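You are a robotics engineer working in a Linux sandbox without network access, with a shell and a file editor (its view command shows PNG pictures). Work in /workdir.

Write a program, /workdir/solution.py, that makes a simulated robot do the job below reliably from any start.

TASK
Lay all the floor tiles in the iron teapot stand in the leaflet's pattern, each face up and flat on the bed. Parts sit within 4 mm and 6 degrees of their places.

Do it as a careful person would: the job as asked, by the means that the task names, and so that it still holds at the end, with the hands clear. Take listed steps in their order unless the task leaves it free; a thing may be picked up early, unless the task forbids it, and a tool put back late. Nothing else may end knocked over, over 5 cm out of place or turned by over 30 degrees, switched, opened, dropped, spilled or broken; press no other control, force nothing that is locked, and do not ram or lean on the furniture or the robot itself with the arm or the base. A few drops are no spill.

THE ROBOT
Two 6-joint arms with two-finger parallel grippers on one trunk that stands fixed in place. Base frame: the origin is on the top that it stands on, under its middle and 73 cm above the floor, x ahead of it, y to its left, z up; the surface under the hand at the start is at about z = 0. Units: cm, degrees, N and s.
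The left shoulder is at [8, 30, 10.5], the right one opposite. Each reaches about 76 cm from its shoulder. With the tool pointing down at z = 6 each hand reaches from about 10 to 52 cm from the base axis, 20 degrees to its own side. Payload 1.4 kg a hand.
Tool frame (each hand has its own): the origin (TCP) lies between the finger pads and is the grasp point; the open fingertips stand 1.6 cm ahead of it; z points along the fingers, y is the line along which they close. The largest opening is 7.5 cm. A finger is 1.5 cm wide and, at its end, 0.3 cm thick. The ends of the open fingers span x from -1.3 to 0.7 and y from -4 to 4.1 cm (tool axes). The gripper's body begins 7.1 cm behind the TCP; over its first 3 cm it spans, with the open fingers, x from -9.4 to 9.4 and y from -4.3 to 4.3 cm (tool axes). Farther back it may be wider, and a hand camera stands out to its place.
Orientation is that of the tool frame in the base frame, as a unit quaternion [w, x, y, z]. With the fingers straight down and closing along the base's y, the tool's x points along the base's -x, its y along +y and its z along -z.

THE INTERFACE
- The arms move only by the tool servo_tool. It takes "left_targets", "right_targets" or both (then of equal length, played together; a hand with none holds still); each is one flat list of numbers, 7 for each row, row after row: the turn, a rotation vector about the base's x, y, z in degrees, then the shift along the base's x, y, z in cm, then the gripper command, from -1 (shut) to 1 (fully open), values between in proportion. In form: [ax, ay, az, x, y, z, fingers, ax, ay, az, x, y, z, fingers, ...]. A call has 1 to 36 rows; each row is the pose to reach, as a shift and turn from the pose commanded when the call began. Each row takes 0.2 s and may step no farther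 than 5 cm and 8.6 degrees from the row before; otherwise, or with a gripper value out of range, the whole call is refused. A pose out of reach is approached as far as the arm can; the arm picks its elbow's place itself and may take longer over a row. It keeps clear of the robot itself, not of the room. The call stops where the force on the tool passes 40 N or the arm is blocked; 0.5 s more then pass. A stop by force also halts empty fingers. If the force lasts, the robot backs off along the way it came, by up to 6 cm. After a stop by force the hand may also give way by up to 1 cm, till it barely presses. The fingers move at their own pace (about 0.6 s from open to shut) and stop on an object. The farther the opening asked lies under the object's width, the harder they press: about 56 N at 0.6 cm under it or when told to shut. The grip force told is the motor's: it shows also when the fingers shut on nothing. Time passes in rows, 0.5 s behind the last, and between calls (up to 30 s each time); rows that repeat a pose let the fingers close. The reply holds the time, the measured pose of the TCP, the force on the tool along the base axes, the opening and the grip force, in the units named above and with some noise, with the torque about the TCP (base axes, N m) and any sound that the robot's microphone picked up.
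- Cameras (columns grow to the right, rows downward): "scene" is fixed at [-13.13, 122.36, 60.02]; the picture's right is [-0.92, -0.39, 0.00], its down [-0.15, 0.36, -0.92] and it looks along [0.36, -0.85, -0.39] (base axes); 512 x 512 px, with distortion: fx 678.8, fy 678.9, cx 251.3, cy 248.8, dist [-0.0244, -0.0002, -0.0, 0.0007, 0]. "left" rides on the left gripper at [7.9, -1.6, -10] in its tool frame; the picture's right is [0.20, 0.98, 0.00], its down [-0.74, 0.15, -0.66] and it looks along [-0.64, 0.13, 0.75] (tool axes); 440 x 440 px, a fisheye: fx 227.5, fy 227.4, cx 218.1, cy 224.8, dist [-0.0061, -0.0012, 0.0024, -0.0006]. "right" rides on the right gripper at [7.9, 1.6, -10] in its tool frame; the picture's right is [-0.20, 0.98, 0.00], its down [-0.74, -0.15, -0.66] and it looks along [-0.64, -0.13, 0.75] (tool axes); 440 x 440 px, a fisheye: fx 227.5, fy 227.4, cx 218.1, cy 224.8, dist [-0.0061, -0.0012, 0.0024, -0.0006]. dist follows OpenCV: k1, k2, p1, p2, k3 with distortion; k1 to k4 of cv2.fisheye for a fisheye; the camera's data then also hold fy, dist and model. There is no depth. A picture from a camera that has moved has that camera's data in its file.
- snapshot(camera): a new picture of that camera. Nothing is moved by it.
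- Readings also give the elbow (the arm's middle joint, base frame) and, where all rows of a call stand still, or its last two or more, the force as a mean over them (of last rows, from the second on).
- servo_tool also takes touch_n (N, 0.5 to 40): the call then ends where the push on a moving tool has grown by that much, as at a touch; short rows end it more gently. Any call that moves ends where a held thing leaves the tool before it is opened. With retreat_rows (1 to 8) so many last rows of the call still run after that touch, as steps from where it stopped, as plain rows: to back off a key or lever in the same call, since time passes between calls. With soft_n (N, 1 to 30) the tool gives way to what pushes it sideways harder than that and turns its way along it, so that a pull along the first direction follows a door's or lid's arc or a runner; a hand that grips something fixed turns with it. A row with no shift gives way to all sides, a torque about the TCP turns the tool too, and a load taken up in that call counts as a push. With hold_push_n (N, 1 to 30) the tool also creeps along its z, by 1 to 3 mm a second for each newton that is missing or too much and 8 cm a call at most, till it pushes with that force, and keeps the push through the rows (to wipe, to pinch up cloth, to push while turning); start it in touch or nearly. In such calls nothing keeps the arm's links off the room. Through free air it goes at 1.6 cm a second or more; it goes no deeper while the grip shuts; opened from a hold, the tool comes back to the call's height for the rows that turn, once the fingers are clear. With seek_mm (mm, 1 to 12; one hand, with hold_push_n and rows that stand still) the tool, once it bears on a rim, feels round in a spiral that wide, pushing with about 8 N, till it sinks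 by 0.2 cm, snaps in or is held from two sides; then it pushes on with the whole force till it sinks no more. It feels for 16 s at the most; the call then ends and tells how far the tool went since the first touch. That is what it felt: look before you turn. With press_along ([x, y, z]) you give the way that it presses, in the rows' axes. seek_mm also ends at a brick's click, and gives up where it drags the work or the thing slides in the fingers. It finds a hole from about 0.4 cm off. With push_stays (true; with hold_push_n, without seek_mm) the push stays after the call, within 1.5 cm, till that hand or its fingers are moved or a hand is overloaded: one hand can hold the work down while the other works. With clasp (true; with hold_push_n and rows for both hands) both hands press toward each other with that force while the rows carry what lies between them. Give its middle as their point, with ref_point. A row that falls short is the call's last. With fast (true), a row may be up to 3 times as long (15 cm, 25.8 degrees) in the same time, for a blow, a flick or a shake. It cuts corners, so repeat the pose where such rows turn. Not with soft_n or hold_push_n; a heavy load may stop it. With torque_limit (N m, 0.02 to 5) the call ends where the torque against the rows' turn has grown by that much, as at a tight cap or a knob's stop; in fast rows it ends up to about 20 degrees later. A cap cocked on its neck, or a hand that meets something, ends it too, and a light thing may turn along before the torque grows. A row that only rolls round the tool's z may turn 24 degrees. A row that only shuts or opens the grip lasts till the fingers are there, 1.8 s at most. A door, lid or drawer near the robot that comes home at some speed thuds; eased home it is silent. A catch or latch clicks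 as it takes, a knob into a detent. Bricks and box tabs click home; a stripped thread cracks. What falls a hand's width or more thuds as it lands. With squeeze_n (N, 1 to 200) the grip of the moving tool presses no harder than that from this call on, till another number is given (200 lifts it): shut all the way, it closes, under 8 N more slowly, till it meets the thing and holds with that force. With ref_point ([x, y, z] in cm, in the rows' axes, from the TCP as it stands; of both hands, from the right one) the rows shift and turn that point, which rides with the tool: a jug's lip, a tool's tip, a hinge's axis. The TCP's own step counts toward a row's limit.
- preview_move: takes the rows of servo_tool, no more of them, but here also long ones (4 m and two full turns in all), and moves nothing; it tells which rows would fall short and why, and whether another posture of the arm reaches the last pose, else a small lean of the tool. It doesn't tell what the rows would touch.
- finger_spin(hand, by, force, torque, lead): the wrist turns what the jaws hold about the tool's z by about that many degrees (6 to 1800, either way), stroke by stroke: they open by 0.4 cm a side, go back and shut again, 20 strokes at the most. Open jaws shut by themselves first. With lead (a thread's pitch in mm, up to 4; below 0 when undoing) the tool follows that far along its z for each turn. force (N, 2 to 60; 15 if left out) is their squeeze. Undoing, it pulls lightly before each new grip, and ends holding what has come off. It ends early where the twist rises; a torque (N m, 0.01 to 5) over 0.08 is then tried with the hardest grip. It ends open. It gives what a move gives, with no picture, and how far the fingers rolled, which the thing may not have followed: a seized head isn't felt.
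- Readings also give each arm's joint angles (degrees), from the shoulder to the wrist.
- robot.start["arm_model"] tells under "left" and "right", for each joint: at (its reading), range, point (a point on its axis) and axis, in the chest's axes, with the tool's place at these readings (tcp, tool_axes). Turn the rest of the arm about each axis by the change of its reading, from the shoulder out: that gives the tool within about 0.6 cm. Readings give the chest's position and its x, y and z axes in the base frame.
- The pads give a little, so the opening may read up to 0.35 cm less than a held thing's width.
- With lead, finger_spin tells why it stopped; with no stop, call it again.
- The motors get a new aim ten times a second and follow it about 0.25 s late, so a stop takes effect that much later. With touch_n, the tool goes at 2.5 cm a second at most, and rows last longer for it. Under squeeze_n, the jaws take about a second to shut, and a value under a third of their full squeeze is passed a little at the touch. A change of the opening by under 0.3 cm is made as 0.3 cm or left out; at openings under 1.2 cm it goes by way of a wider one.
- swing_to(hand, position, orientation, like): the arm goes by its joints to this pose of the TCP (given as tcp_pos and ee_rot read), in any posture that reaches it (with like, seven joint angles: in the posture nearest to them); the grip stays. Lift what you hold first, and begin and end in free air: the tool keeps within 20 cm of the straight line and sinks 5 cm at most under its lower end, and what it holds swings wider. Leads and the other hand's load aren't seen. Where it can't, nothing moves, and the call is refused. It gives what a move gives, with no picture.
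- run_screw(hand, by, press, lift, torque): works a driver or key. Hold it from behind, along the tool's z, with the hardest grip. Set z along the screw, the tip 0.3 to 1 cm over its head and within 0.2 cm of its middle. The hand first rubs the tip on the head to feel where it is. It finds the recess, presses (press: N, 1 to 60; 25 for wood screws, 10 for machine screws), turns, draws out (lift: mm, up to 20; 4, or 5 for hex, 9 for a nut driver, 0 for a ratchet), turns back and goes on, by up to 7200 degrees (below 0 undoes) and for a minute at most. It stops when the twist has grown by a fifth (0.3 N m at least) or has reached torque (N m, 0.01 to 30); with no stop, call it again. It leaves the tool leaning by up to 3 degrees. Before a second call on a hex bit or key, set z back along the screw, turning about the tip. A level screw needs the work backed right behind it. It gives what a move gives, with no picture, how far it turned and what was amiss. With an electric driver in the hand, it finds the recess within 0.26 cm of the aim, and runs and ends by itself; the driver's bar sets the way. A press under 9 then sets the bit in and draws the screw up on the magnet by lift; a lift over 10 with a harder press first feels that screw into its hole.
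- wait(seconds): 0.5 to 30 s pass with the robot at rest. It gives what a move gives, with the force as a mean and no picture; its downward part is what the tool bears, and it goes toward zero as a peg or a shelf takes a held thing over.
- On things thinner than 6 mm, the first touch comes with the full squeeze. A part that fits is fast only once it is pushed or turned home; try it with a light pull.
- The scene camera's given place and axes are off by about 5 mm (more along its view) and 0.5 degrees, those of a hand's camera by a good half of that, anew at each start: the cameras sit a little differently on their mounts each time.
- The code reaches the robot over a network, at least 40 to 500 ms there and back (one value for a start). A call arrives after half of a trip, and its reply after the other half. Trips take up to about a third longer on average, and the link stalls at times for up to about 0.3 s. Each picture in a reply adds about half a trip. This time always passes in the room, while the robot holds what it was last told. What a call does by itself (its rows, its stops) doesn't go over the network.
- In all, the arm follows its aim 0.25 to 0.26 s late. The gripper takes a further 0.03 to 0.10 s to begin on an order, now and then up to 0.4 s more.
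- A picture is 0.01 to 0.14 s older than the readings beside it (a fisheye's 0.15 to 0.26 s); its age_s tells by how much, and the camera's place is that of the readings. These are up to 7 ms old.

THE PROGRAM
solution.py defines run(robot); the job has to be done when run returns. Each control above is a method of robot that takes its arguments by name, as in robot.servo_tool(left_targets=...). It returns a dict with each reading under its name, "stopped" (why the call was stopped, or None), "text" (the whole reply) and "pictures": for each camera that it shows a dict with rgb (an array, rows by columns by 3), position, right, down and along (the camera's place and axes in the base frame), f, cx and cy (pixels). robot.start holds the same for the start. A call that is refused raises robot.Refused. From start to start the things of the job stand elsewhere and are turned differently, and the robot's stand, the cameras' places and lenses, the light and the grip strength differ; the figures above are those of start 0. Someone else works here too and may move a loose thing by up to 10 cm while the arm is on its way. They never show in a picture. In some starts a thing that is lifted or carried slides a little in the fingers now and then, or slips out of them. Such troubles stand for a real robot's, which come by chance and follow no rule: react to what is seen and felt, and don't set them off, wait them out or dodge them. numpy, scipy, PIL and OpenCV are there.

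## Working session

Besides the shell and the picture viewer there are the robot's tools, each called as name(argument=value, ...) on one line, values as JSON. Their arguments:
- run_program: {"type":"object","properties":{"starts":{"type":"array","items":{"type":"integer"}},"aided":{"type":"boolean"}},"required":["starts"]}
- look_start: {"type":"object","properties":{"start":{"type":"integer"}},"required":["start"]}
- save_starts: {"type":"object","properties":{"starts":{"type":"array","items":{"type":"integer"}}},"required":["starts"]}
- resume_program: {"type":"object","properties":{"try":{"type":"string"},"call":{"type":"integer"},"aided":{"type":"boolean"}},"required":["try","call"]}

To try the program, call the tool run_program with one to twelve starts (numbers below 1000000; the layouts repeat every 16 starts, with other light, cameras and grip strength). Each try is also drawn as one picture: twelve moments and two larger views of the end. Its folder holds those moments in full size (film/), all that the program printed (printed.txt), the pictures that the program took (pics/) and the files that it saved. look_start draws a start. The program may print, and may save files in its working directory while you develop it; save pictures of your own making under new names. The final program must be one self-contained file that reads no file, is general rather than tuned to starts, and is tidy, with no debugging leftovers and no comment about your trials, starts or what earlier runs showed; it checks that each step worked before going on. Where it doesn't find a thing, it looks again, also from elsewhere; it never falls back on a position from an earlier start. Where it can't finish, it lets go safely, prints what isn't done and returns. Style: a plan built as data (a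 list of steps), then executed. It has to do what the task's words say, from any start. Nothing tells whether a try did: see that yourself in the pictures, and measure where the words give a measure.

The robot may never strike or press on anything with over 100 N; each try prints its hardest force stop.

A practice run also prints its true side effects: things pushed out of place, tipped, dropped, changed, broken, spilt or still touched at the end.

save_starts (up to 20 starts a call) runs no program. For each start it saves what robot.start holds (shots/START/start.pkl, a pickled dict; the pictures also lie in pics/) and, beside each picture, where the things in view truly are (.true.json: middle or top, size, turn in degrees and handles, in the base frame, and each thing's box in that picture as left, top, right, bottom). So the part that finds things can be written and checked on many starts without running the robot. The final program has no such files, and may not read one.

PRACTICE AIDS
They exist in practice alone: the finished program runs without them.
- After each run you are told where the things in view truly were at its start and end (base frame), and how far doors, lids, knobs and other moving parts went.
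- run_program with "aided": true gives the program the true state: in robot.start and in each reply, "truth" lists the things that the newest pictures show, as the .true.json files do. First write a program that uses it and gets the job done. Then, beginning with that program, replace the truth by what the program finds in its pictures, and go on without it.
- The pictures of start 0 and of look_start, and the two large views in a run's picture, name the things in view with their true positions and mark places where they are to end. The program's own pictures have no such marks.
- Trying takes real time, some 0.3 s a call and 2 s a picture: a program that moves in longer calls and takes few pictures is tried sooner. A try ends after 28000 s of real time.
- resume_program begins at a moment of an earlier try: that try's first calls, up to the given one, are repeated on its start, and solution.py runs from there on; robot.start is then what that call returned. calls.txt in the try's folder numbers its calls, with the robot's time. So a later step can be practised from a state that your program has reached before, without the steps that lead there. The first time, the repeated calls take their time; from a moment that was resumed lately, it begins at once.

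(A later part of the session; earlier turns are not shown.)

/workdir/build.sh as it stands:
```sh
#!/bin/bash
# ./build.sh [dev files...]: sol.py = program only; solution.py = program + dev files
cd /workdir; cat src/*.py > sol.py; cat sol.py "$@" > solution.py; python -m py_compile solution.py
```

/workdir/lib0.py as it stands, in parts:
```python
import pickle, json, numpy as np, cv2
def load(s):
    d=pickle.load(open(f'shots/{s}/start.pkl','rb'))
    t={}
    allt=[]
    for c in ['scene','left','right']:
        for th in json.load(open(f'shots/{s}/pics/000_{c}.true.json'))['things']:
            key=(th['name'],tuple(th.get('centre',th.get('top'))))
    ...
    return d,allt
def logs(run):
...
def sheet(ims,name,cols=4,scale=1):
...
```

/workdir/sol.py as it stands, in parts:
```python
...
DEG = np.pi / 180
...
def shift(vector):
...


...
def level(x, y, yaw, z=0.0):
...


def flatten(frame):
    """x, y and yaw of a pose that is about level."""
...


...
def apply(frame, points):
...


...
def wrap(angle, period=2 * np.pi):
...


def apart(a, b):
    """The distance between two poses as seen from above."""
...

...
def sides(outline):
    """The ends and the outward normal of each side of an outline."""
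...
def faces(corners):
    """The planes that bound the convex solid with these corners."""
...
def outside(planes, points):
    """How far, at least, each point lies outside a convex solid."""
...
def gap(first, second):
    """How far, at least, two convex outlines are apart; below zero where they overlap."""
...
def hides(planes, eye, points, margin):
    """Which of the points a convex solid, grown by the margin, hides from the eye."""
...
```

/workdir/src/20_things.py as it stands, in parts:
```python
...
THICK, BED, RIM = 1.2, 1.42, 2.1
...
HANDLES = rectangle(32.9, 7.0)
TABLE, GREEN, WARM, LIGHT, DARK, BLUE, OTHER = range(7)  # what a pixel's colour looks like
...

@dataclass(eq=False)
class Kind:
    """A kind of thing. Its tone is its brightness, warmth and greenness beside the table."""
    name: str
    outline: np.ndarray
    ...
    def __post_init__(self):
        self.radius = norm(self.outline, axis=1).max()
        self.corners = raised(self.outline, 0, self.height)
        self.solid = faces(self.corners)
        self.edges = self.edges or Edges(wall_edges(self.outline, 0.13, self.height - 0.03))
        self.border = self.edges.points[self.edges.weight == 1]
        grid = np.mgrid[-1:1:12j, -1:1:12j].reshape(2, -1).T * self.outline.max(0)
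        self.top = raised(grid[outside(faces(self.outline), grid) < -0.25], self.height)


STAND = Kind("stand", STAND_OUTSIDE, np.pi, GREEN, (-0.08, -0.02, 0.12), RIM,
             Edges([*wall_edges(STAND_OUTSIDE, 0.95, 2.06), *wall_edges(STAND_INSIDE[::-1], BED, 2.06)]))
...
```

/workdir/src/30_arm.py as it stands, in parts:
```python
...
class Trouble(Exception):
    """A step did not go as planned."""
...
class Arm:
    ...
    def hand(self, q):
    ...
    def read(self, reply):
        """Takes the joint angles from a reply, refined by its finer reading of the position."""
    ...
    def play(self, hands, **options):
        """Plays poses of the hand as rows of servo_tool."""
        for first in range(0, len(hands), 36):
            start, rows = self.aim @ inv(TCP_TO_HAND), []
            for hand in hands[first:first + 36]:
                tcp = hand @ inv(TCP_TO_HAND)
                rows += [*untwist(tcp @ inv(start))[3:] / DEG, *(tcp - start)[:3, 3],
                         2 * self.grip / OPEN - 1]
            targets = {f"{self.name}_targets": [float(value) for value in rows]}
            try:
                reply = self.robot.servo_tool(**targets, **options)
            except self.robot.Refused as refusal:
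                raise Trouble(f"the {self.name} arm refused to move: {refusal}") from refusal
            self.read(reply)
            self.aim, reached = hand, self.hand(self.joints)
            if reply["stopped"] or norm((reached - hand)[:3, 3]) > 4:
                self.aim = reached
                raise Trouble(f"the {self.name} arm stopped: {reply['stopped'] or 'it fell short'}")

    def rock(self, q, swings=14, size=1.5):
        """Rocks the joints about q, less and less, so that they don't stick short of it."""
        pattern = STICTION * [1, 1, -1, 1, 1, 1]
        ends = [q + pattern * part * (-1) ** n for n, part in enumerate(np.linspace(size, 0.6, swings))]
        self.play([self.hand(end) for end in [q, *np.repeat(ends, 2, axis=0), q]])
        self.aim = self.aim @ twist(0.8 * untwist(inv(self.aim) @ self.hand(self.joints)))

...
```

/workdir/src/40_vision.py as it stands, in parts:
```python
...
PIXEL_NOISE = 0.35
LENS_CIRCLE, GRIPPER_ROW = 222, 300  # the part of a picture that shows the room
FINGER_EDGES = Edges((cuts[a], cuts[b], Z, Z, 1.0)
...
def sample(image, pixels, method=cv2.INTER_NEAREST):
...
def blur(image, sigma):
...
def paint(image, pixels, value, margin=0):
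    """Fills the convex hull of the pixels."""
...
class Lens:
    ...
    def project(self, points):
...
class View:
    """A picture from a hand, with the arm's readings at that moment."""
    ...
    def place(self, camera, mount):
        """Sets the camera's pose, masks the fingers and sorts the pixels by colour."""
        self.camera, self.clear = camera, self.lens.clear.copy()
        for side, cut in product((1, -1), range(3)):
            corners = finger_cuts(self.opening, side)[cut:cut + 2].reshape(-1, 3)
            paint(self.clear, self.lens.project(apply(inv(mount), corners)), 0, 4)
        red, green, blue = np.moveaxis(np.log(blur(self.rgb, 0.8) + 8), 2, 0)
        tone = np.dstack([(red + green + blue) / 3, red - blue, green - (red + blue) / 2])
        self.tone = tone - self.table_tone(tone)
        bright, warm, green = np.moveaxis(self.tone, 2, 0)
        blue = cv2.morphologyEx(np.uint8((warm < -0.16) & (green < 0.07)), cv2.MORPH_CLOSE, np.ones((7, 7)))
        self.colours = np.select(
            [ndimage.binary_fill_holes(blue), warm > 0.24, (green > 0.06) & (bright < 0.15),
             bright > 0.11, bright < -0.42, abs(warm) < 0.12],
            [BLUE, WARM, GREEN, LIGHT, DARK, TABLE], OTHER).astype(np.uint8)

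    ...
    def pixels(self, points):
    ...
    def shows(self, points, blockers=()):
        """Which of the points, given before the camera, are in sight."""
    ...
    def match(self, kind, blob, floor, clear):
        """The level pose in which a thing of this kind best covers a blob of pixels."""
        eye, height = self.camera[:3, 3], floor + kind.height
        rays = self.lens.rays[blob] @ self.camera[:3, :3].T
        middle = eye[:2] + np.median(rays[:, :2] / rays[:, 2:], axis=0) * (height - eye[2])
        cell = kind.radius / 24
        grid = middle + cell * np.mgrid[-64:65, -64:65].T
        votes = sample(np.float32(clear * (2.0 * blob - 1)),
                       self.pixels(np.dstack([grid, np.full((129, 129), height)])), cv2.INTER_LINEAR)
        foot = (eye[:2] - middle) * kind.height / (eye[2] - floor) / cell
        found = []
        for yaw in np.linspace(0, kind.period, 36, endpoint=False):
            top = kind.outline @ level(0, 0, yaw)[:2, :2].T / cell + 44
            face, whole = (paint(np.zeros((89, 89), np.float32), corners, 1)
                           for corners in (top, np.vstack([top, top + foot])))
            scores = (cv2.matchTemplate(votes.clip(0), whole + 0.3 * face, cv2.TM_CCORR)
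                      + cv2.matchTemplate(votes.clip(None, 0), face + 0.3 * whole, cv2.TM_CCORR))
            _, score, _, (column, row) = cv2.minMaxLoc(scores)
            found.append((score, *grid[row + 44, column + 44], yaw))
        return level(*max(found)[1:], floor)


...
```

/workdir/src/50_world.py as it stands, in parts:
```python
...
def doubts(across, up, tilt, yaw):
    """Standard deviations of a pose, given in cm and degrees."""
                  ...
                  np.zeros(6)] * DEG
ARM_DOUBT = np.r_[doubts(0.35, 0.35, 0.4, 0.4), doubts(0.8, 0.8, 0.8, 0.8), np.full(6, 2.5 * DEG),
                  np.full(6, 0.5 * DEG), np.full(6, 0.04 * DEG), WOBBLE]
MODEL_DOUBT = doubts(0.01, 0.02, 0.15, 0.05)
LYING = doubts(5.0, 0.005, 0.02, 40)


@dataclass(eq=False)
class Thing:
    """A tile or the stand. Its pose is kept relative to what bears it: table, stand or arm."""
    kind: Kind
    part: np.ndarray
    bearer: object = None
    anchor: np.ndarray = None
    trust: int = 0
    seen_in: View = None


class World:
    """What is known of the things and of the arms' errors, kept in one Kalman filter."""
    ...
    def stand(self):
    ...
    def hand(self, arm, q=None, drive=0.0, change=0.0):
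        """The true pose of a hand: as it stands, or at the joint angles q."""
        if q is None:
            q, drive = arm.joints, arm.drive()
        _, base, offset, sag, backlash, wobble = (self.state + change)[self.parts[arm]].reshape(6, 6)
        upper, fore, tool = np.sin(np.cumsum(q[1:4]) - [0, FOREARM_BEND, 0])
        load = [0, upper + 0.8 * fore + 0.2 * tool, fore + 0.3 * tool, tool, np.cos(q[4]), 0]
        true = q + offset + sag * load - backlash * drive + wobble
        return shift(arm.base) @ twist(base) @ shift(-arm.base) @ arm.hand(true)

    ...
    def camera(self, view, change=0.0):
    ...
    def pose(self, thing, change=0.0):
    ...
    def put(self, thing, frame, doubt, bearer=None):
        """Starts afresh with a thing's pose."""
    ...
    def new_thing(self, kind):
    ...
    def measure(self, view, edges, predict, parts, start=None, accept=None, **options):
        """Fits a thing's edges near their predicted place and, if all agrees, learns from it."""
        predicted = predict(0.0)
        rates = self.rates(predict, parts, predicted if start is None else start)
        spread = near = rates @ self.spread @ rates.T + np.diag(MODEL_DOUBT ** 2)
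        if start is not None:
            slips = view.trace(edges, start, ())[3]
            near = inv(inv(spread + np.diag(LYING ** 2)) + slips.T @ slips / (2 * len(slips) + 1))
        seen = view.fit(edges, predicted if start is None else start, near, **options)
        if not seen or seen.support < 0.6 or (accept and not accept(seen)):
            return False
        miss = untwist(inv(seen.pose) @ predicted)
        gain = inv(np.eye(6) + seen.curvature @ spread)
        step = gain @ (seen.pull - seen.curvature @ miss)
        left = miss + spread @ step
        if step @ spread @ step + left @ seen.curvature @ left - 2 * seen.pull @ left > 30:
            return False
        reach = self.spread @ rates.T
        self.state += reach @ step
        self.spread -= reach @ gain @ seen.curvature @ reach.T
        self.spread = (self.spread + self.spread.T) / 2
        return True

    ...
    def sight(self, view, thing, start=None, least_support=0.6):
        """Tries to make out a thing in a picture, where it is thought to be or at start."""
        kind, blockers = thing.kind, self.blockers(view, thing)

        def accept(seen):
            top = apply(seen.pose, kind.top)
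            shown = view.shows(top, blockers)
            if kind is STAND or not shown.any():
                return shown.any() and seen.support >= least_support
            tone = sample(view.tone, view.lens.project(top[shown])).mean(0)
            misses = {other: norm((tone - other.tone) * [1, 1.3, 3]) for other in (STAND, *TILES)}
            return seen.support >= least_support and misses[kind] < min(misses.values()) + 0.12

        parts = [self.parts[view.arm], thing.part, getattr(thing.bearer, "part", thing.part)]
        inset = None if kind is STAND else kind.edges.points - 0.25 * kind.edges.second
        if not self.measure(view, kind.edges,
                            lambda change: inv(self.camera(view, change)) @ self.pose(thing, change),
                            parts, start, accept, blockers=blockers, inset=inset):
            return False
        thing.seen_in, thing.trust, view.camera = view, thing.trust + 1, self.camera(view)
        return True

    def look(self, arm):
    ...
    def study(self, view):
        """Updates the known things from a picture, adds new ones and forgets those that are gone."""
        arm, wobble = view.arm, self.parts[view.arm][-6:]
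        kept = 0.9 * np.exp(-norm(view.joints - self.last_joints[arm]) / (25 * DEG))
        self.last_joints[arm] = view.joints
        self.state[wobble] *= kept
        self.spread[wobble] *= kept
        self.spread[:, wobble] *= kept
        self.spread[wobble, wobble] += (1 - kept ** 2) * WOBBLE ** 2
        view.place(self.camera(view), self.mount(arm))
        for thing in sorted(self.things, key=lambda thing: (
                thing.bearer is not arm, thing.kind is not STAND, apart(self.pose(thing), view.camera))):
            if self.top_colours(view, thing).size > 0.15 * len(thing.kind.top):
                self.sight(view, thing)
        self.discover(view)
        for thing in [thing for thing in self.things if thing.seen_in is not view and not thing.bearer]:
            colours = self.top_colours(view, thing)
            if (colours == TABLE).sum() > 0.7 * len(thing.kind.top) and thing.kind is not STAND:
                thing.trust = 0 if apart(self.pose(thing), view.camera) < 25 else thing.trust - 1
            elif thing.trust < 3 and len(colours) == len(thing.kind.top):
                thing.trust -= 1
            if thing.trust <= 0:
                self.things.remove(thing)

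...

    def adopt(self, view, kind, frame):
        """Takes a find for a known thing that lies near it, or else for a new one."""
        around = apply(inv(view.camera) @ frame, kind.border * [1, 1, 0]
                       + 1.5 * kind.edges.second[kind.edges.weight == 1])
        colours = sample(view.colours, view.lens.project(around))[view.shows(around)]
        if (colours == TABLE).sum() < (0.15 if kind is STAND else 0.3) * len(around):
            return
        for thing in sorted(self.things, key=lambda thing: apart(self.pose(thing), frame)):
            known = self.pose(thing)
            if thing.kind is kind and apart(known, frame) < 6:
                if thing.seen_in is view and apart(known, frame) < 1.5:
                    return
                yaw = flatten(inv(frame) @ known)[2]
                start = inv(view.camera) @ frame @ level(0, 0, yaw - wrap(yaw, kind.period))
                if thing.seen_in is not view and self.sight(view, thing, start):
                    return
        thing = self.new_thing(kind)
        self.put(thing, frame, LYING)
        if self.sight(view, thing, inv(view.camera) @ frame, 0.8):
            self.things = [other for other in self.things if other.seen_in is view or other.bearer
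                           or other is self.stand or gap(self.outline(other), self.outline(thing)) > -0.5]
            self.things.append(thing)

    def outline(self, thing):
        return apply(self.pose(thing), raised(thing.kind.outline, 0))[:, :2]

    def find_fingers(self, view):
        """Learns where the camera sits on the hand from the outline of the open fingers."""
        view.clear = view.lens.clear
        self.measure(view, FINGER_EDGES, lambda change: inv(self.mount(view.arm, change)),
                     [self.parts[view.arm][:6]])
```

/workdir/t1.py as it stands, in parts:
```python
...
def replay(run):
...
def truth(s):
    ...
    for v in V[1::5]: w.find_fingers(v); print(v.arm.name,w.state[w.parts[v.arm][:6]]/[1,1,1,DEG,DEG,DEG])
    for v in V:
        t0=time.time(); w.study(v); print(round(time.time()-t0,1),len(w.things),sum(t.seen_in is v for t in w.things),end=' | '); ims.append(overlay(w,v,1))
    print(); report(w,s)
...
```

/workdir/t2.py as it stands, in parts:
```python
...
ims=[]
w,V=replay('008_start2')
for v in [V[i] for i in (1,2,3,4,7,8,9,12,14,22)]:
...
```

View /workdir/v/a.png

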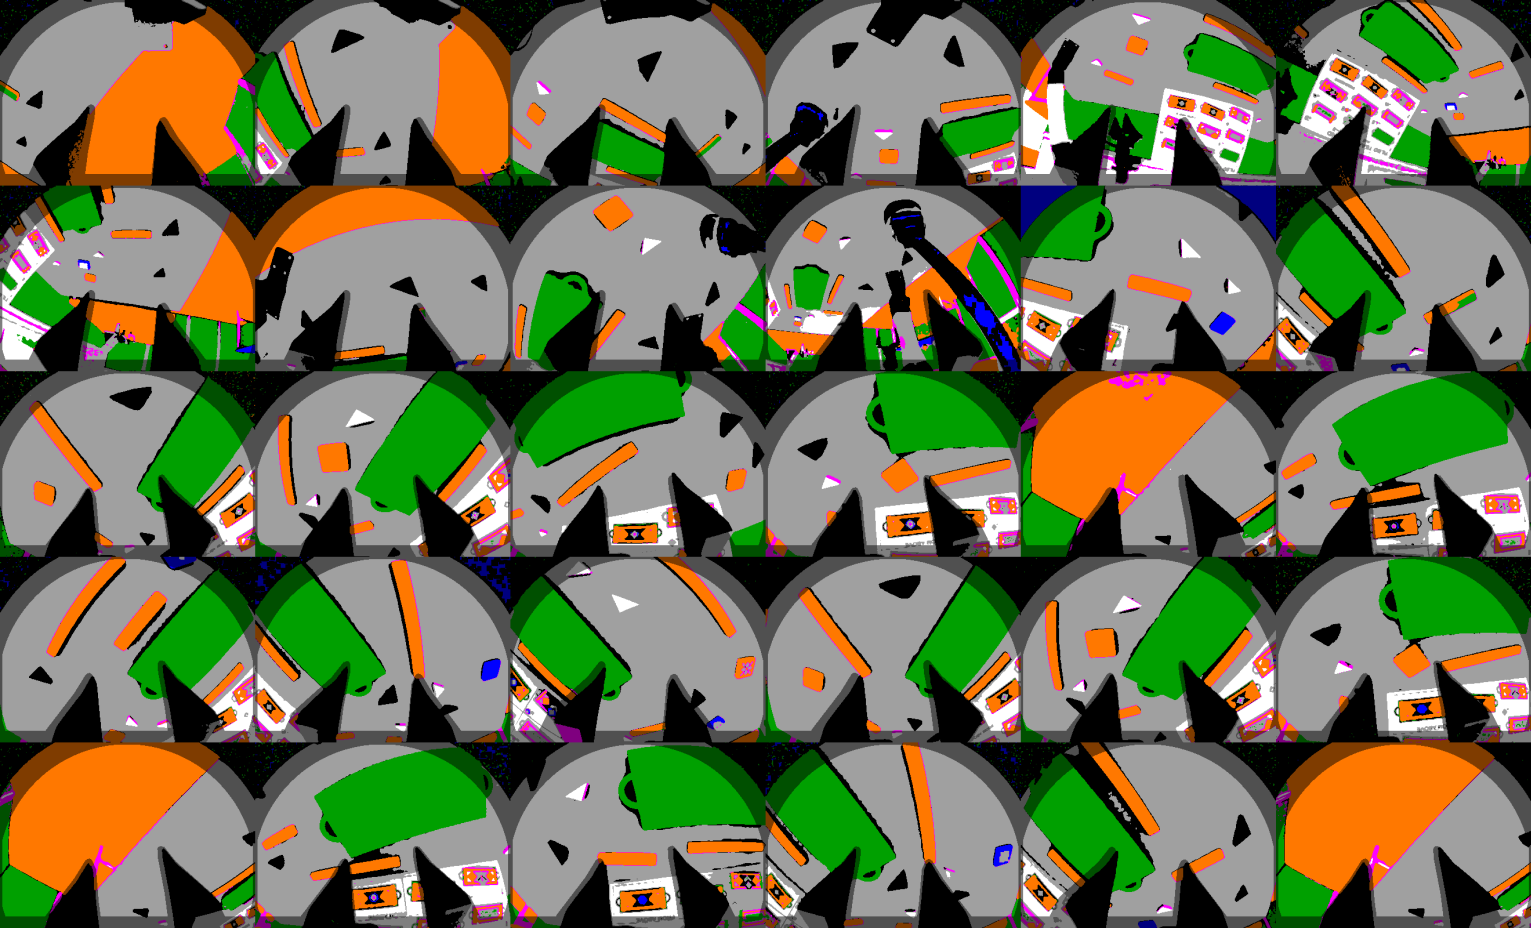

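```bash
cd /workdir && cat > t3.py <<'E'
from t1 import *
of=View.fit
def fit(s,edges,*a,**k):
    r=of(s,edges,*a,**k)
    if edges is STAND.edges: print('  fit',r and round(r.support,2),end='')
    return r
View.fit=fit
oa=World.adopt
def adopt(s,v,k,f):
    if k is STAND: print(' adopt',flatten(f),end='')
    oa(s,v,k,f)
World.adopt=adopt
w,V=replay('008_start2')
for v in V[1::5]: w.find_fingers(v)
for i,v in enumerate(V): print('\n',i,end=''); w.study(v)
th=[t for t in truth(2) if 'leaflet' in t['name']][0]; print(th)
F=level(th['centre'][0]-1.5,th['centre'][1]-1.2,(th['yaw']-.6)*DEG)
ims=[]
for i in (7,8,23,24):
    v=V[i]; v.camera=w.camera(v); u,h=np.meshgrid(np.arange(-25,25,1/12),np.arange(1.1,-.1,-1/360))
    P=apply(F,np.dstack([u,-9.65+15.3*h,26.5*h])); ims.append(sample(v.rgb,v.pixels(P),cv2.INTER_CUBIC).clip(0,255).astype('uint8'))
sheet(ims,'v/a.png',2,1)
E
python t3.py | grep -E "fit|adopt|leaf" | cut -c1-200
```

```text
 0 adopt [-48.9   38.64   0.44]
 1 adopt [-29.54  62.04   2.44] adopt [-26.71  92.85   1.22]
 2 adopt [40.25 17.03  0.87]
 3 adopt [42.93 19.27  0.79]
 4 adopt [39.68 15.71  0.79]
 5 adopt [-46.76   1.55   0.7 ]
 6 adopt [-40.25 -24.6    1.05] adopt [ 45.7  -38.61   0.87]  fit 0.62
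 7 adopt [39.46 15.66  0.79] adopt [ 47.03 -40.77   0.7 ]  fit 0.63
 8 adopt [40.58 15.18  0.7 ]  fit 0.69 adopt [ 43.95 -42.45   0.61]
 9 adopt [39.49 15.43  0.7 ]
 10 adopt [-30.3   89.91   0.35]
 14 adopt [39.85 15.64  0.79]  fit 0.97 adopt [-31.25  22.52   2.62] adopt [-19.24  35.35   2.44]
 15  fit 0.8
 16 adopt [ 19.51 -80.56   1.83] adopt [-47.35 -22.85   2.97] adopt [-49.55 -39.12   2.88]
 17 adopt [-28.29 -65.     0.7 ] adopt [ 52.84 -60.32   2.36] adopt [ 27.79 -71.97   3.05] adopt [-22.33 -82.62   0.79]
 18 adopt [ 22.37 -80.54   1.57] adopt [ 48.48 -49.03   0.79]
 19  fit 0.92
 20 adopt [ 72.38 -31.98   2.09]
 21  fit 0.94
 22  fit 0.94
 23  fit 0.93
 24  fit 0.92
 26 adopt [-24.73 -82.15   1.4 ]
 28 adopt [ 47.86 -55.89   0.44]
 29 adopt [ 48.73 -53.82   1.48]
 30 adopt [-25.9  -31.44   2.44]
 31  fit 0.85{'name': 'tile leaflet', 'centre': [63.9, -0.7, 13.3], 'size': [42.0, 19.3, 26.5], 'yaw': -131.0, 'tilt': 0, 'foot_top_z': [0.0, 26.5], 'box': [91, 167, 227, 266]}
```

View /workdir/v/a.png

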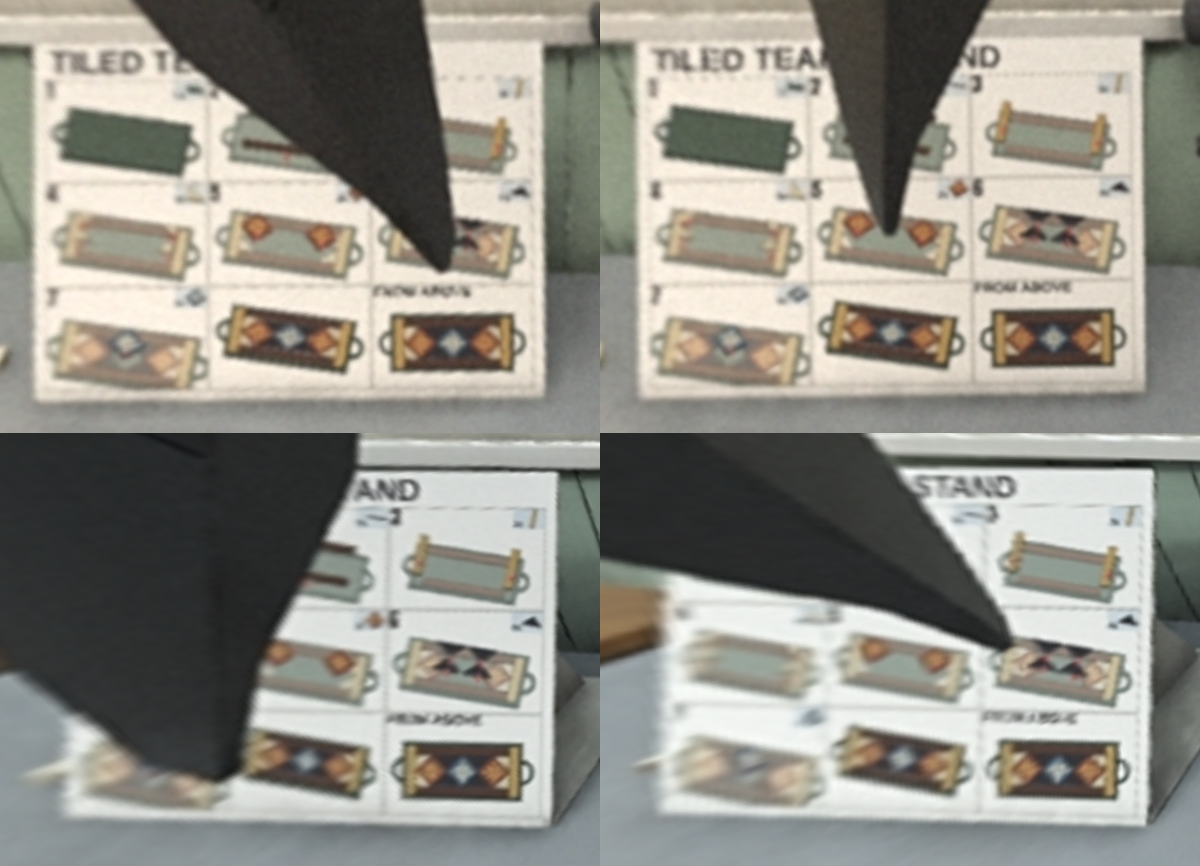

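```bash
cd /workdir && cat > ed.py <<'E'
def sub(f,*pairs):
    import glob
    f=glob.glob(f'/workdir/src/{f}*')[0] if isinstance(f,int) else f; s=open(f).read()
    for a,b in zip(pairs[::2],pairs[1::2]):
        assert s.count(a)==1,(f,s.count(a),a[:80]); s=s.replace(a,b)
    open(f,'w').write(s)
def cut(f,a,b,new):
    "replace from a up to (not including) b"
    import glob
    f=glob.glob(f'/workdir/src/{f}*')[0] if isinstance(f,int) else f; s=open(f).read(); assert s.count(a)==1,(f,s.count(a),a); i=s.index(a); j=s.index(b,i+1) if b else len(s)
    open(f,'w').write(s[:i]+new+s[j:])
E
python - <<'E'
from ed import *
sub(20,'''        grid = np.mgrid''','''        self.ring = np.vstack([np.linspace([*a, 0], [*b, 0], int(norm(b - a)) + 3) + 1.5 * normal
                               for a, b, normal in sides(self.outline)])
        grid = np.mgrid''',
'''

@dataclass(eq=False)
class Slot:''','''
# The leaflet leans back from its front edge, which is its x axis. The wall is behind its foot.
LEAFLET = np.array([[x, y, z] for x in (-21, 21) for y, z in [(0, 0), (15.3, 26.5), (19.3, 0)]])
LEAFLET_PICTURES = np.array(list(product((-13.2, 0, 13.3), (0.16, 0.44, 0.73))))


@dataclass(eq=False)
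class Slot:''')
sub(40,'''            top = kind.outline @ level(0, 0, yaw)[:2, :2].T / cell + 44
            face, whole = (paint(np.zeros((89, 89), np.float32), corners, 1)
                           for corners in (top, np.vstack([top, top + foot])))
''','''            face, whole = np.zeros((2, 89, 89), np.float32)
            for outline in (kind.outline, HANDLES) if kind is STAND else (kind.outline,):
                top = outline @ level(0, 0, yaw)[:2, :2].T / cell + 44
                paint(face, top, 1)
                paint(whole, np.vstack([top, top + foot]), 1)
''','222, 300','226, 300',
'''        blue = cv2.morphologyEx(np.uint8((warm < -0.16) & (green < 0.07)), cv2.MORPH_CLOSE, np.ones((7, 7)))
''','''        blue = cv2.morphologyEx(self.clear * (warm < -0.16), cv2.MORPH_CLOSE, np.ones((9, 9)))
''')
sub(50,'doubts(0.8, 0.8, 0.8, 0.8)','doubts(0.15, 0.6, 0.8, 0.1)',
'''slips.T @ slips / (2 * len(slips) + 1))
''','''slips.T @ slips / (2 * len(slips) + 1))
            near += np.diag(doubts(0.04 * edges.points.max(), 0, 0, 2) ** 2)
''','''        load = [0, upper + 0.8 * fore + 0.2 * tool, fore + 0.3 * tool, tool, np.cos(q[4]), 0]
''','''        load = [0, upper + 0.8 * fore + 0.2 * tool, fore + 0.3 * tool, tool, np.cos(q[4]), q[5]]
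''')
cut(50,'    def adopt(','    def outline(','''    def adopt(self, view, kind, frame):
        """Takes a find for a known thing that lies near it, or else for a new one."""
        start = inv(view.camera) @ frame
        ring = apply(start, kind.ring)
        around = sample(view.colours, view.lens.project(ring))[view.shows(ring)]
        bare = (around == TABLE) | ((around == DARK) & (kind.colour != DARK))
        if bare.sum() < 0.4 * len(ring) or not self.on_open_table(frame, view):
            return
        for thing in sorted(self.things, key=lambda thing: apart(self.pose(thing), frame)):
            yaw = flatten(inv(frame) @ self.pose(thing))[2]
            if (thing.kind is kind and thing.seen_in is not view and apart(self.pose(thing), frame) < 6
                    and self.sight(view, thing, start @ level(0, 0, yaw - wrap(yaw, kind.period)))):
                return
        thing = self.new_thing(kind)
        self.put(thing, frame, LYING)
        rivals = [other for other in self.things if not other.bearer
                  and gap(self.outline(other), self.outline(thing)) < -0.6]
        distance = norm(start[:3, 3])
        if any(other.seen_in is view or distance > max(other.nearest, CLOSE_UP) for other in rivals
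               if kind is not STAND or other.kind is STAND):
            return
        if self.sight(view, thing, start, 0.8):
            self.things = [other for other in self.things if other not in rivals] + [thing]

    def on_open_table(self, frame, view):
        """Whether a place is neither in a handle of the stand nor behind the leaflet's face."""
        point = frame[None, :3, 3] + THICK * Z
        if self.stand and self.stand.trust > 1:
            local = apply(inv(self.pose(self.stand)), point)[:, :2]
            if abs(local[0, 0]) > 12 and outside(faces(HANDLES), local)[0] < 0:
                return False
        return self.leaflet is None or not hides(faces(apply(self.leaflet, LEAFLET)),
                                                 view.camera[:3, 3], point, 0.5)[0]

    def find_leaflet(self, views):
        """Finds the leaflet, behind the stand, by its white paper and its nine pictures."""
        spots = np.array(list(product(np.arange(-23, 24, 2.0), np.arange(-0.09, 0.88, 0.06))))
        paper = ((abs(spots[:, 0]) < 21) & (spots[:, 1] > 0)
                 & (abs(spots[:, None] - LEAFLET_PICTURES) > [5.5, 0.085]).any(2).all(1))
        points = np.c_[spots[:, 0], 15.3 * spots[:, 1], 26.5 * spots[:, 1], np.ones(len(spots))]
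        best = self.pose(self.stand)
        best = best @ level(0, 0, np.pi * (best[:2, 1] @ best[:2, 3] < 0)) @ shift(22 * Y)
        for view in views:
            view.camera = self.camera(view)
        views = sorted(views, key=lambda view: -view.shows(points @ (inv(view.camera) @ best)[:3].T).sum())
        for steps in np.array([[2.4, 2.2, 6 * DEG], [0.3, 0.4, 1 * DEG]]):
            frames = np.array([best @ level(*steps * n)
                               for n in product(range(-9, 10), range(-6, 7), range(-5, 6))])
            cloud, scores = points @ frames[:, :3].transpose(0, 2, 1), 0
            for view in views[:5]:
                white = blur(view.clear * (2.0 * (view.colours == LIGHT) - 1), steps[0] + 1)
                scores += sample(white, view.pixels(cloud)) @ (paper - paper.mean()) / len(paper)
            best = frames[scores.argmax()]
        self.leaflet_score = scores.max()
        self.leaflet = best if scores.max() > 0.2 else None

''')
sub(50,'''    seen_in: View = None
''','''    seen_in: View = None
    nearest: float = np.inf
''','''LYING = doubts(5.0, 0.005, 0.02, 40)
''','''LYING = doubts(5.0, 0.005, 0.02, 40)
CLOSE_UP = 28  # a picture from as near as this overrules what was known
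''','''view.camera = view, thing.trust + 1, self.camera(view)
''','''view.camera = view, thing.trust + 1, self.camera(view)
        thing.nearest = min(thing.nearest, norm((self.pose(thing) - view.camera)[:3, 3]))
''','''apart(self.pose(thing), view.camera) < 25 else''','''apart(self.pose(thing), view.camera) < CLOSE_UP else''')
cut(30,'            self.aim, reached = hand','    def rock','''            self.aim, reached = hand, self.hand(self.joints)
            short = "out of reach" in reply["text"] or norm((reached - hand)[:3, 3]) > 4
            if reply["stopped"] or short:
                self.aim = reached
                raise Trouble(f"the {self.name} arm stopped: {reply['stopped'] or 'it fell short'}")

''')
sub('t1.py','''    for v in V:
        t0''','''    for v in V: w.study(v)
    t0=time.time(); w.find_leaflet(V); print('leaflet',time.time()-t0,w.leaflet_score,flatten(w.leaflet@shift(9.65*Y))/[1,1,DEG]); w.things=[w.stand]
    for v in V:
        t0''')
E
python t1.py 2 | tail -n +8; python t1.py 10 | tail -n +8; python - <<'E'
from lib0 import *
import re
seen=set()
for r in ['008_start7','008_start12','008_start13','005_start15','006_start15','003_start0']:
    try: L=logs(r)
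    except Exception: continue
    for n,kw,rep,_ in L:
        for l in rep['text'].split('\n'):
            if re.match(r'(t|left_\w+( angles)?|right_\w+( angles)?|chest \w+):',l): continue
            k=re.sub(r'[-\d.]+','#',l)[:60]
            if k not in seen: seen.add(k); print(r,n,rep['stopped'],'|',l[:420])
E
```

```text
008_start7 servo_tool None | left joints allow a turn about the tool's z of: [120.0, -120.0]
008_start7 snapshot None | taken
008_start7 servo_tool None | left hand out of reach, approached as far as the arm can: row 6 (row 6: the arm would meet the robot's body; short by 1.0 cm and 3.0 degrees)
008_start7 servo_tool stopped in row 23 (left hand): the force on the tool passed its limit at 40 N (the readings are from after the stop); the commanded pose is now the measured one | stops so far: 1, the hardest at 40 N
008_start7 servo_tool stopped in row 23 (left hand): the force on the tool passed its limit at 40 N (the readings are from after the stop); the commanded pose is now the measured one | stopped in row 23 (left hand): the force on the tool passed its limit at 40 N (the readings are from after the stop); the commanded pose is now the measured one
008_start12 servo_tool None | the left forearm leant on something, up to 14 N
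008_start12 servo_tool None | right joints allow a turn about the tool's z of: [120.0, -120.0]
008_start12 servo_tool stopped in row 8 (right hand): the arm was blocked (forearm on the robot's body); the commanded pose is now the measured one | the right forearm leant on something, up to 45 N
008_start12 servo_tool stopped in row 8 (right hand): the arm was blocked (forearm on the robot's body); the commanded pose is now the measured one | hardest press of base, trunk or arm so far: 43 N
008_start12 servo_tool stopped in row 8 (right hand): the arm was blocked (forearm on the robot's body); the commanded pose is now the measured one | stops so far: 1
008_start12 servo_tool stopped in row 8 (right hand): the arm was blocked (forearm on the robot's body); the commanded pose is now the measured one | stopped in row 8 (right hand): the arm was blocked (forearm on the robot's body); the commanded pose is now the measured one
005_start15 servo_tool None | left_mean force: [4.62, -3.5, 0.7]
005_start15 servo_tool None | right_mean force: [-0.19, 0.1, -0.07]Traceback (most recent call last):
  File "/workdir/t1.py", line 46, in <module>
    t0=time.time(); w.find_leaflet(V); print('leaflet',time.time()-t0,w.leaflet_score,flatten(w.leaflet@shift(9.65*Y))/[1,1,DEG]); w.things=[w.stand]
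                    ^^^^^^^^^^^^^^
AttributeError: 'World' object has no attribute 'find_leaflet'
Traceback (most recent call last):
  File "/workdir/t1.py", line 46, in <module>
    t0=time.time(); w.find_leaflet(V); print('leaflet',time.time()-t0,w.leaflet_score,flatten(w.leaflet@shift(9.65*Y))/[1,1,DEG]); w.things=[w.stand]
                    ^^^^^^^^^^^^^^
AttributeError: 'World' object has no attribute 'find_leaflet'
```

```bash
cd /workdir && ./build.sh; python t1.py 2 | tail -n +8 & python t1.py 10 | tail -n +8; wait
```

```text
leaflet 1.2213070392608643 1.102406325633106 [  62.64   -1.74 -130.6 ]
0.1 1 0 | 0.4 3 2 | 1.1 4 3 | 0.9 8 8 | 0.7 9 6 | 0.4 9 5 | 1.0 10 4 | 1.7 11 7 | 2.6 14 7 | 1.0 15 9 | 0.2 15 2 | 0.2 15 0 | 0.2 15 5 | 0.2 15 5 | 0.6 16 7 | 0.5 16 7 | 0.5 16 0 | 0.4 16 0 | 0.5 16 2 | 0.5 16 6 | 0.9 16 4 | 0.5 16 9 | 0.9 16 10 | 1.5 16 13 | 1.1 16 7 | 0.1 16 0 | 0.3 16 0 | 0.5 16 0 | 0.4 16 0 | 0.3 16 2 | 0.7 16 4 | 0.5 16 9 | 
stand           19 [40.99 16.54] err [-1.01 -0.66] -0.7 iron teapot 
large triangle  8 [33.47 46.4 ] err [-0.53 -0.6 ] -0.9 large triang
large triangle  7 [48.93 59.02] err [-0.47 -0.98] -0.8 large triang
long border     15 [31.19 21.89] err [-0.81 -0.51] -0.7 long border 
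short border    12 [ 27.11 -22.06] err [-1.59 -0.46] -0.9 short border
small triangle  14 [16.02  1.25] err [-1.18 -0.35] -1.1 small triang
red flower      14 [21.27 -5.45] err [-1.33 -0.35] -0.7 flower tile
large triangle  8 [17.49 25.33] err [-0.81 -0.27] -0.7 large triang
large triangle  6 [-0.91 15.17] err [-1.01  0.07] -0.5 large triang
small triangle  10 [ 16.35 -21.57] err [-1.65 -0.27] -1.2 small triang
small triangle  4 [78.49 22.65] err [-0.51 -1.15] -137.8 small triang
short border    7 [43.55 39.57] err [-0.65 -0.73] -1.5 short border
red flower      7 [76.62 40.9 ] err [-0.78 -1.3 ] -0.2 flower tile
blue flower     5 [69.5  34.28] err [-0.7  -1.42] -1.3 flower tile
small triangle  6 [58.55 36.38] err [-0.75 -1.12] -0.5 small triang
long border     6 [54.22 14.49] err [-0.98 -1.01] -0.9 long border 
[[ 0.38  0.04 -0.17 -0.35 -0.18  0.2 ]
 [ 0.15 -0.01 -0.13  0.03 -0.96  0.  ]
 [ 0.56  0.43  0.5   1.57 -0.77  0.7 ]
 [ 0.    0.26  0.12  0.89  0.44 -0.23]
 [ 0.08  0.03 -0.01  0.08  0.08  0.16]
 [ 0.01 -0.01 -0.01  0.02  0.04  0.15]]
[[-0.23 -0.01 -0.28 -0.58  0.38 -0.08]
 [-0.16 -0.   -0.2   0.09 -1.   -0.  ]
 [-0.37  0.18  0.54  3.22  1.89  1.16]
 [ 0.    0.52  0.16  1.16  0.2  -0.23]
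 [ 0.09  0.03  0.03  0.06  0.11  0.19]
 [-0.11 -0.03 -0.02 -0.01  0.05  0.13]]
leaflet 1.1587870121002197 0.7471569419948934 [ 61.89 -32.72 -92.87]
0.1 1 0 | 0.4 1 0 | 0.2 2 1 | 0.6 4 4 | 0.5 4 3 | 0.7 4 4 | 1.3 9 8 | 1.3 10 10 | 1.0 10 3 | 0.4 10 0 | 0.4 11 1 | 1.6 10 0 | 0.5 10 0 | 0.4 10 0 | 0.3 10 4 | 0.7 10 8 | 0.5 12 2 | 1.0 15 8 | 1.0 15 7 | 1.3 15 8 | 1.0 15 5 | 0.7 15 3 | 0.7 15 1 | 1.5 16 3 | 2.1 15 3 | 2.2 16 6 | 0.7 15 6 | 1.3 15 1 | 1.0 16 9 | 1.0 15 6 | 1.0 15 2 | 0.9 16 3 | 
stand           25 [ 29.87 -37.68] err [-1.63 -0.18] -0.9 iron teapot 
large triangle  2 [26.54 12.23] err [-0.46 -0.17] -1.5 large triang
short border    11 [11.37  0.62] err [-0.73  0.22] -1.1 short border
blue flower     4 [34.61  6.28] err [-0.79  0.28] -0.9 flower tile
short border    5 [  8.03 -48.05] err [-1.07  0.15] -1.7 short border
long border     6 [ 19.37 -39.15] err [-0.83 -0.05] -1.9 long border 
small triangle  5 [ 14.33 -35.84] err [-0.67 -0.04] -1.4 small triang
red flower      6 [ 38.69 -61.99] err [-2.11 -0.19] 0.5 flower tile
large triangle  6 [ 49.43 -60.  ] err [-2.87 -0.3 ] -0.8 large triang
red flower      5 [  8.71 -15.72] err [ 0.01 -0.12] -2.1 flower tile
small triangle  4 [ 28.72 -67.95] err [-1.98 -0.05] 0.6 small triang
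small triangle  2 [ 28.3  -59.61] err [-1.4  -0.01] -0.5 small triang
long border     1 [ 44.48 -28.36] err [-1.22  0.14] -2.1 long border 
small triangle  1 [ 45.81 -12.66] err [-1.39 -0.76] -1.2 small triang
large triangle  1 [ 29.05 -12.19] err [-0.05 -1.19] -2.1 large triang
large triangle  1 [10.79 23.85] err [-16.21  11.45] 29.1 large triang
[[ 0.25  0.12  0.65 -0.15 -0.08  0.11]
 [ 0.02  0.04  0.01 -0.05 -1.03 -0.  ]
 [ 1.18 -0.46  0.98 -0.88  0.01 -4.54]
 [ 0.    0.82  0.22  0.85  0.22  0.01]
 [ 0.07  0.03  0.02  0.03  0.09  0.17]
 [ 0.    0.   -0.02 -0.03 -0.02  0.08]]
[[-0.47 -0.05 -0.9  -0.58 -0.39 -0.01]
 [ 0.   -0.02 -0.85 -0.57  1.08 -0.  ]
 [-1.98 -0.26 -1.16  1.8  -0.49  4.96]
 [ 0.    0.53  0.11  0.47  0.68  0.15]
 [ 0.11  0.05  0.04  0.06  0.08  0.18]
 [ 0.02 -0.02  0.    0.11 -0.07  0.03]]
```

```bash
cd /workdir && python t1.py 10 | head -7
```

```text
left [ 0.22  0.11  0.64 -0.18  0.01  0.1 ]
left [ 0.24  0.11  0.64 -0.21 -0.07  0.13]
left [ 0.25  0.11  0.64 -0.23 -0.12  0.16]
right [-0.5   0.02 -0.89 -0.2  -0.25 -0.15]
right [-0.51  0.01 -0.9  -0.26 -0.22 -0.17]
right [-0.51  0.01 -0.9  -0.28 -0.22 -0.18]
right [-0.52  0.01 -0.9  -0.26 -0.2  -0.18]
```

View /workdir/v/a.png

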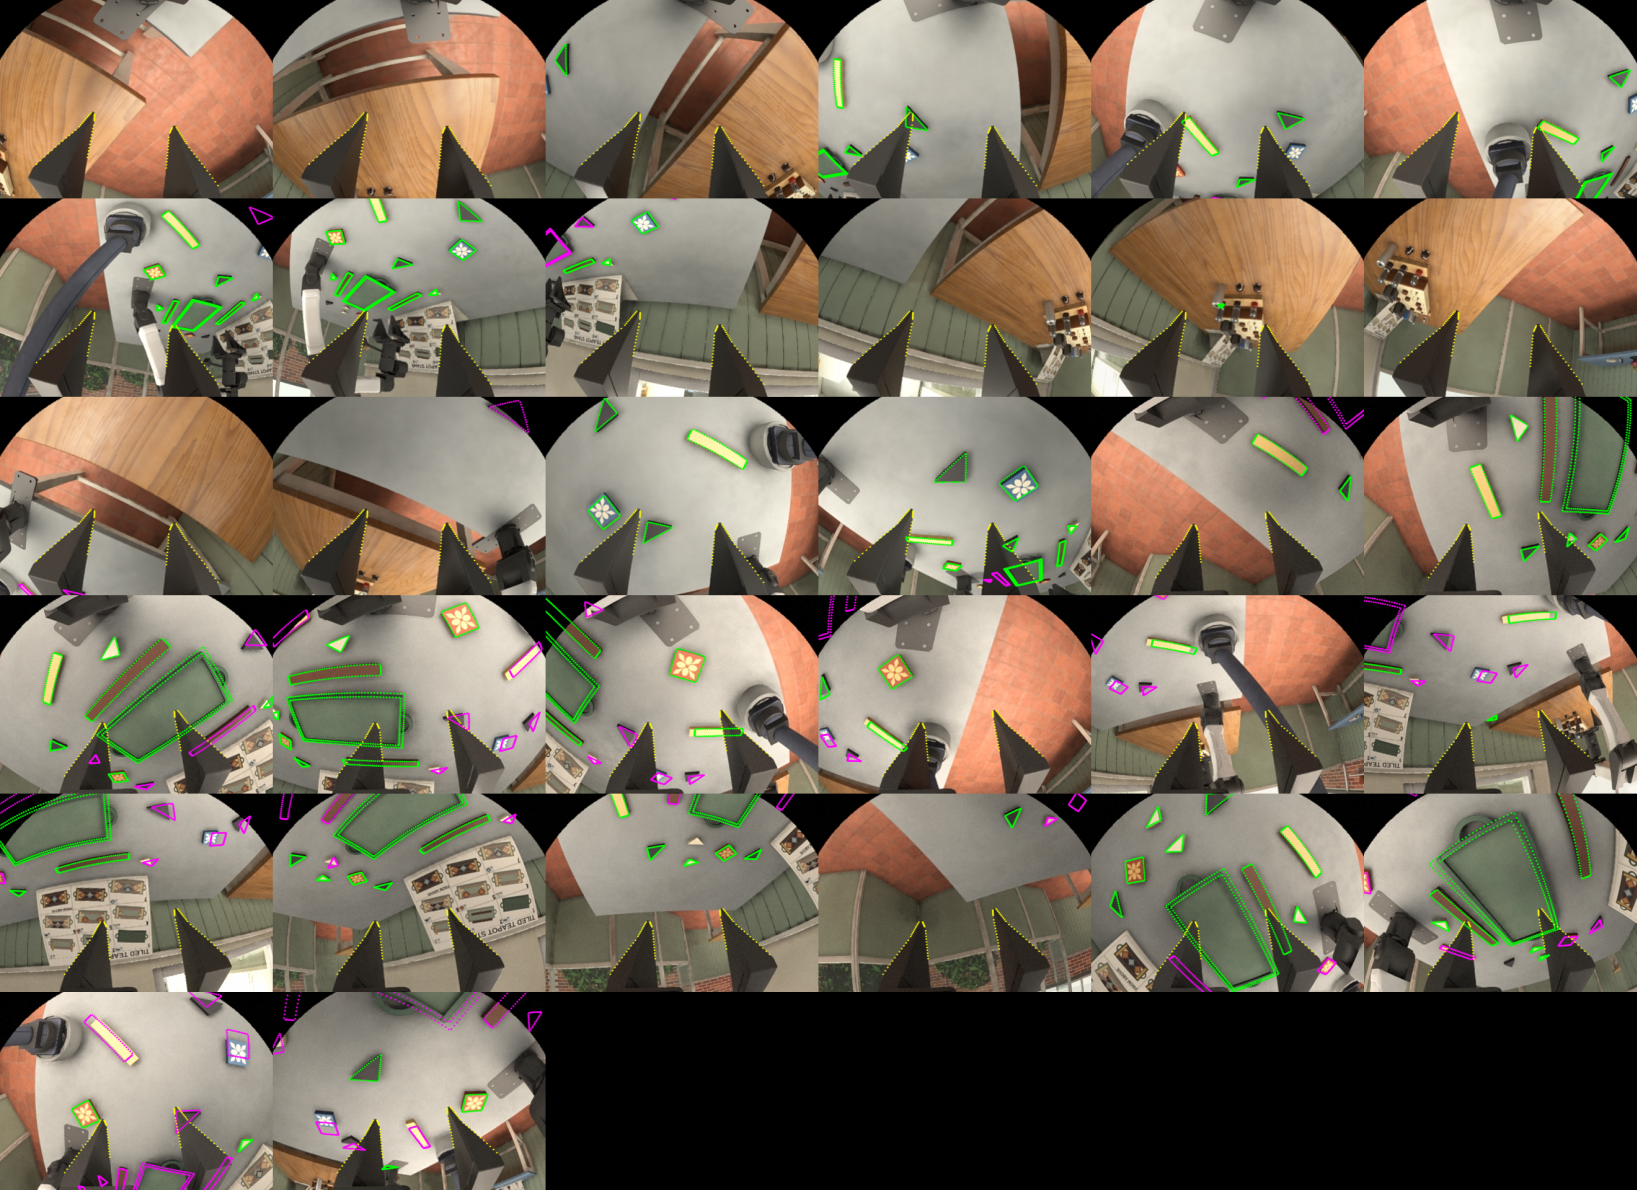

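```bash
cd /workdir && cat > t3.py <<'E'
from t1 import *
os_=World.sight; of=View.fit
def fit(s,*a,**k):
    global last; last=of(s,*a,**k); return last
View.fit=fit
def sight(s,v,t,start=None,*a):
    r=os_(s,v,t,start,*a); x=s.state[s.parts[v.arm]]
    if v.arm.name=='right' and last and last.support>.6: print('  ',t.kind.name[:9],t.trust,start is not None,r,round(last.support,2),round(norm(last.pose[:3,3])),x[8:9],x[9:11]/DEG,x[12:18]/DEG)
    return r
World.sight=sight
w,V=replay('008_start10')
for v in V[1::5]: w.find_fingers(v)
for i,v in enumerate(V[:20]): print(i,end=' '); w.study(v)
E
python t3.py
```

```text
0 1 2 3 4 5 6 7 8 9 10 11 12 13 14 15 16    short bor 1 True True 1.0 28 [0.] [0.01 0.  ] [ 0.    0.04  0.04  0.04  0.05 -0.01]
   large tri 1 True True 1.0 39 [0.07] [0.03 0.11] [ 0.13 -0.24 -0.31  0.22  0.97 -0.03]
17    stand 3 False True 0.7 32 [0.07] [-0.31  1.11] [ 0.1   1.05 -0.49 -0.14  0.11  6.42]
   short bor 2 False True 1.0 28 [-0.] [-0.63  0.95] [-0.54  0.39  0.27 -0.08  0.07  6.27]
   large tri 2 False True 1.0 38 [-0.1] [-0.88  0.95] [-0.71 -0.03  0.67 -0.3  -0.03  6.16]
   long bord 2 True False 1.0 27 [-0.1] [-0.88  0.95] [-0.71 -0.03  0.67 -0.3  -0.03  6.16]
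   long bord 1 True True 1.0 27 [-0.09] [-0.86  0.94] [-0.65  0.02  0.63 -0.27 -0.01  6.18]
   small tri 2 True False 1.0 26 [-0.09] [-0.86  0.94] [-0.65  0.02  0.63 -0.27 -0.01  6.18]
   small tri 1 True True 1.0 26 [-0.05] [-0.81  0.9 ] [-0.46  0.2   0.48 -0.19  0.05  6.28]
   small tri 1 True True 0.94 39 [-0.05] [-0.81  0.9 ] [-0.46  0.2   0.48 -0.19  0.05  6.28]
   red flowe 1 True True 0.98 45 [-0.11] [-0.9   0.91] [-0.78 -0.12  0.7  -0.3  -0.04  6.14]
   large tri 1 True True 1.0 51 [-0.13] [-0.91  0.91] [-0.88 -0.21  0.76 -0.33 -0.07  6.09]
18    stand 4 False True 0.79 30 [-0.15] [-0.97  1.05] [-1.14 -0.26  0.82 -0.36 -0.17  5.96]
   small tri 2 False True 1.0 26 [-0.1] [-0.76  1.21] [-1.6  -0.34  0.71 -0.21 -0.25  5.53]
   long bord 2 False True 0.82 27 [-0.03] [-0.87  1.06] [-1.03  0.33  0.31 -0.05 -0.04  5.9 ]
   short bor 3 False True 1.0 32 [-0.09] [-0.56  1.37] [-1.33 -0.34  0.41  0.03 -0.29  5.62]
   large tri 3 False True 0.98 42 [-0.11] [-0.54  1.44] [-1.49 -0.45  0.39  0.07 -0.36  5.48]
   small tri 5 False True 0.88 44 [-0.11] [-0.5   1.45] [-1.78 -0.5   0.4   0.08 -0.36  5.48]
   red flowe 2 False True 0.96 46 [-0.12] [-0.51  1.44] [-1.82 -0.52  0.41  0.08 -0.38  5.44]
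   small tri 2 False False 0.72 50 [-0.12] [-0.51  1.44] [-1.82 -0.52  0.41  0.08 -0.38  5.44]
   small tri 3 False False 0.81 51 [-0.12] [-0.51  1.44] [-1.82 -0.52  0.41  0.08 -0.38  5.44]
   short bor 0 True False 0.91 38 [-0.12] [-0.51  1.44] [-1.82 -0.52  0.41  0.08 -0.38  5.44]
   short bor 0 True False 0.62 51 [-0.12] [-0.51  1.44] [-1.82 -0.52  0.41  0.08 -0.38  5.44]
   small tri 3 True False 0.89 49 [-0.12] [-0.51  1.44] [-1.82 -0.52  0.41  0.08 -0.38  5.44]
   small tri 0 True False 0.79 49 [-0.12] [-0.51  1.44] [-1.82 -0.52  0.41  0.08 -0.38  5.44]
   red flowe 0 True False 0.71 52 [-0.12] [-0.51  1.44] [-1.82 -0.52  0.41  0.08 -0.38  5.44]
19    stand 5 False True 0.71 33 [-0.18] [-0.59  1.42] [-1.99 -0.64  0.47  0.12 -0.37  5.37]
   small tri 3 False True 1.0 28 [-0.17] [-0.57  1.44] [-1.98 -0.62  0.45  0.13 -0.38  5.36]
   long bord 3 False True 0.98 30 [-0.17] [-0.59  1.41] [-2.05 -0.67  0.52  0.1  -0.37  5.34]
   short bor 7 False False 0.72 36 [-0.17] [-0.59  1.41] [-2.05 -0.67  0.52  0.1  -0.37  5.34]
   small tri 2 False True 0.85 47 [-0.19] [-0.65  1.37] [-2.09 -0.65  0.55  0.08 -0.37  5.35]
   red flowe 3 False True 0.98 52 [-0.19] [-0.68  1.35] [-2.13 -0.68  0.58  0.06 -0.37  5.35]
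   large tri 2 False True 0.98 57 [-0.21] [-0.7   1.33] [-2.17 -0.68  0.56  0.08 -0.38  5.32]
   long bord 4 True False 0.92 40 [-0.21] [-0.7   1.33] [-2.17 -0.68  0.56  0.08 -0.38  5.32]
   long bord 1 True True 0.92 40 [-0.21] [-0.7   1.33] [-2.17 -0.69  0.56  0.07 -0.38  5.32]
   small tri 5 True False 0.97 42 [-0.21] [-0.7   1.33] [-2.17 -0.69  0.56  0.07 -0.38  5.32]
   small tri 0 True False 0.66 58 [-0.21] [-0.7   1.33] [-2.17 -0.69  0.56  0.07 -0.38  5.32]
   red flowe 3 True False 0.83 27 [-0.21] [-0.7   1.33] [-2.17 -0.69  0.56  0.07 -0.38  5.32]
   red flowe 1 True True 0.85 27 [-0.16] [-0.57  1.4 ] [-2.07 -0.62  0.47  0.13 -0.38  5.32]
   large tri 7 True False 1.0 45 [-0.16] [-0.57  1.4 ] [-2.07 -0.62  0.47  0.13 -0.38  5.32]
   large tri 0 True False 0.69 66 [-0.16] [-0.57  1.4 ] [-2.07 -0.62  0.47  0.13 -0.38  5.32]
   blue flow 4 True False 0.96 42 [-0.16] [-0.57  1.4 ] [-2.07 -0.62  0.47  0.13 -0.38  5.32]
```

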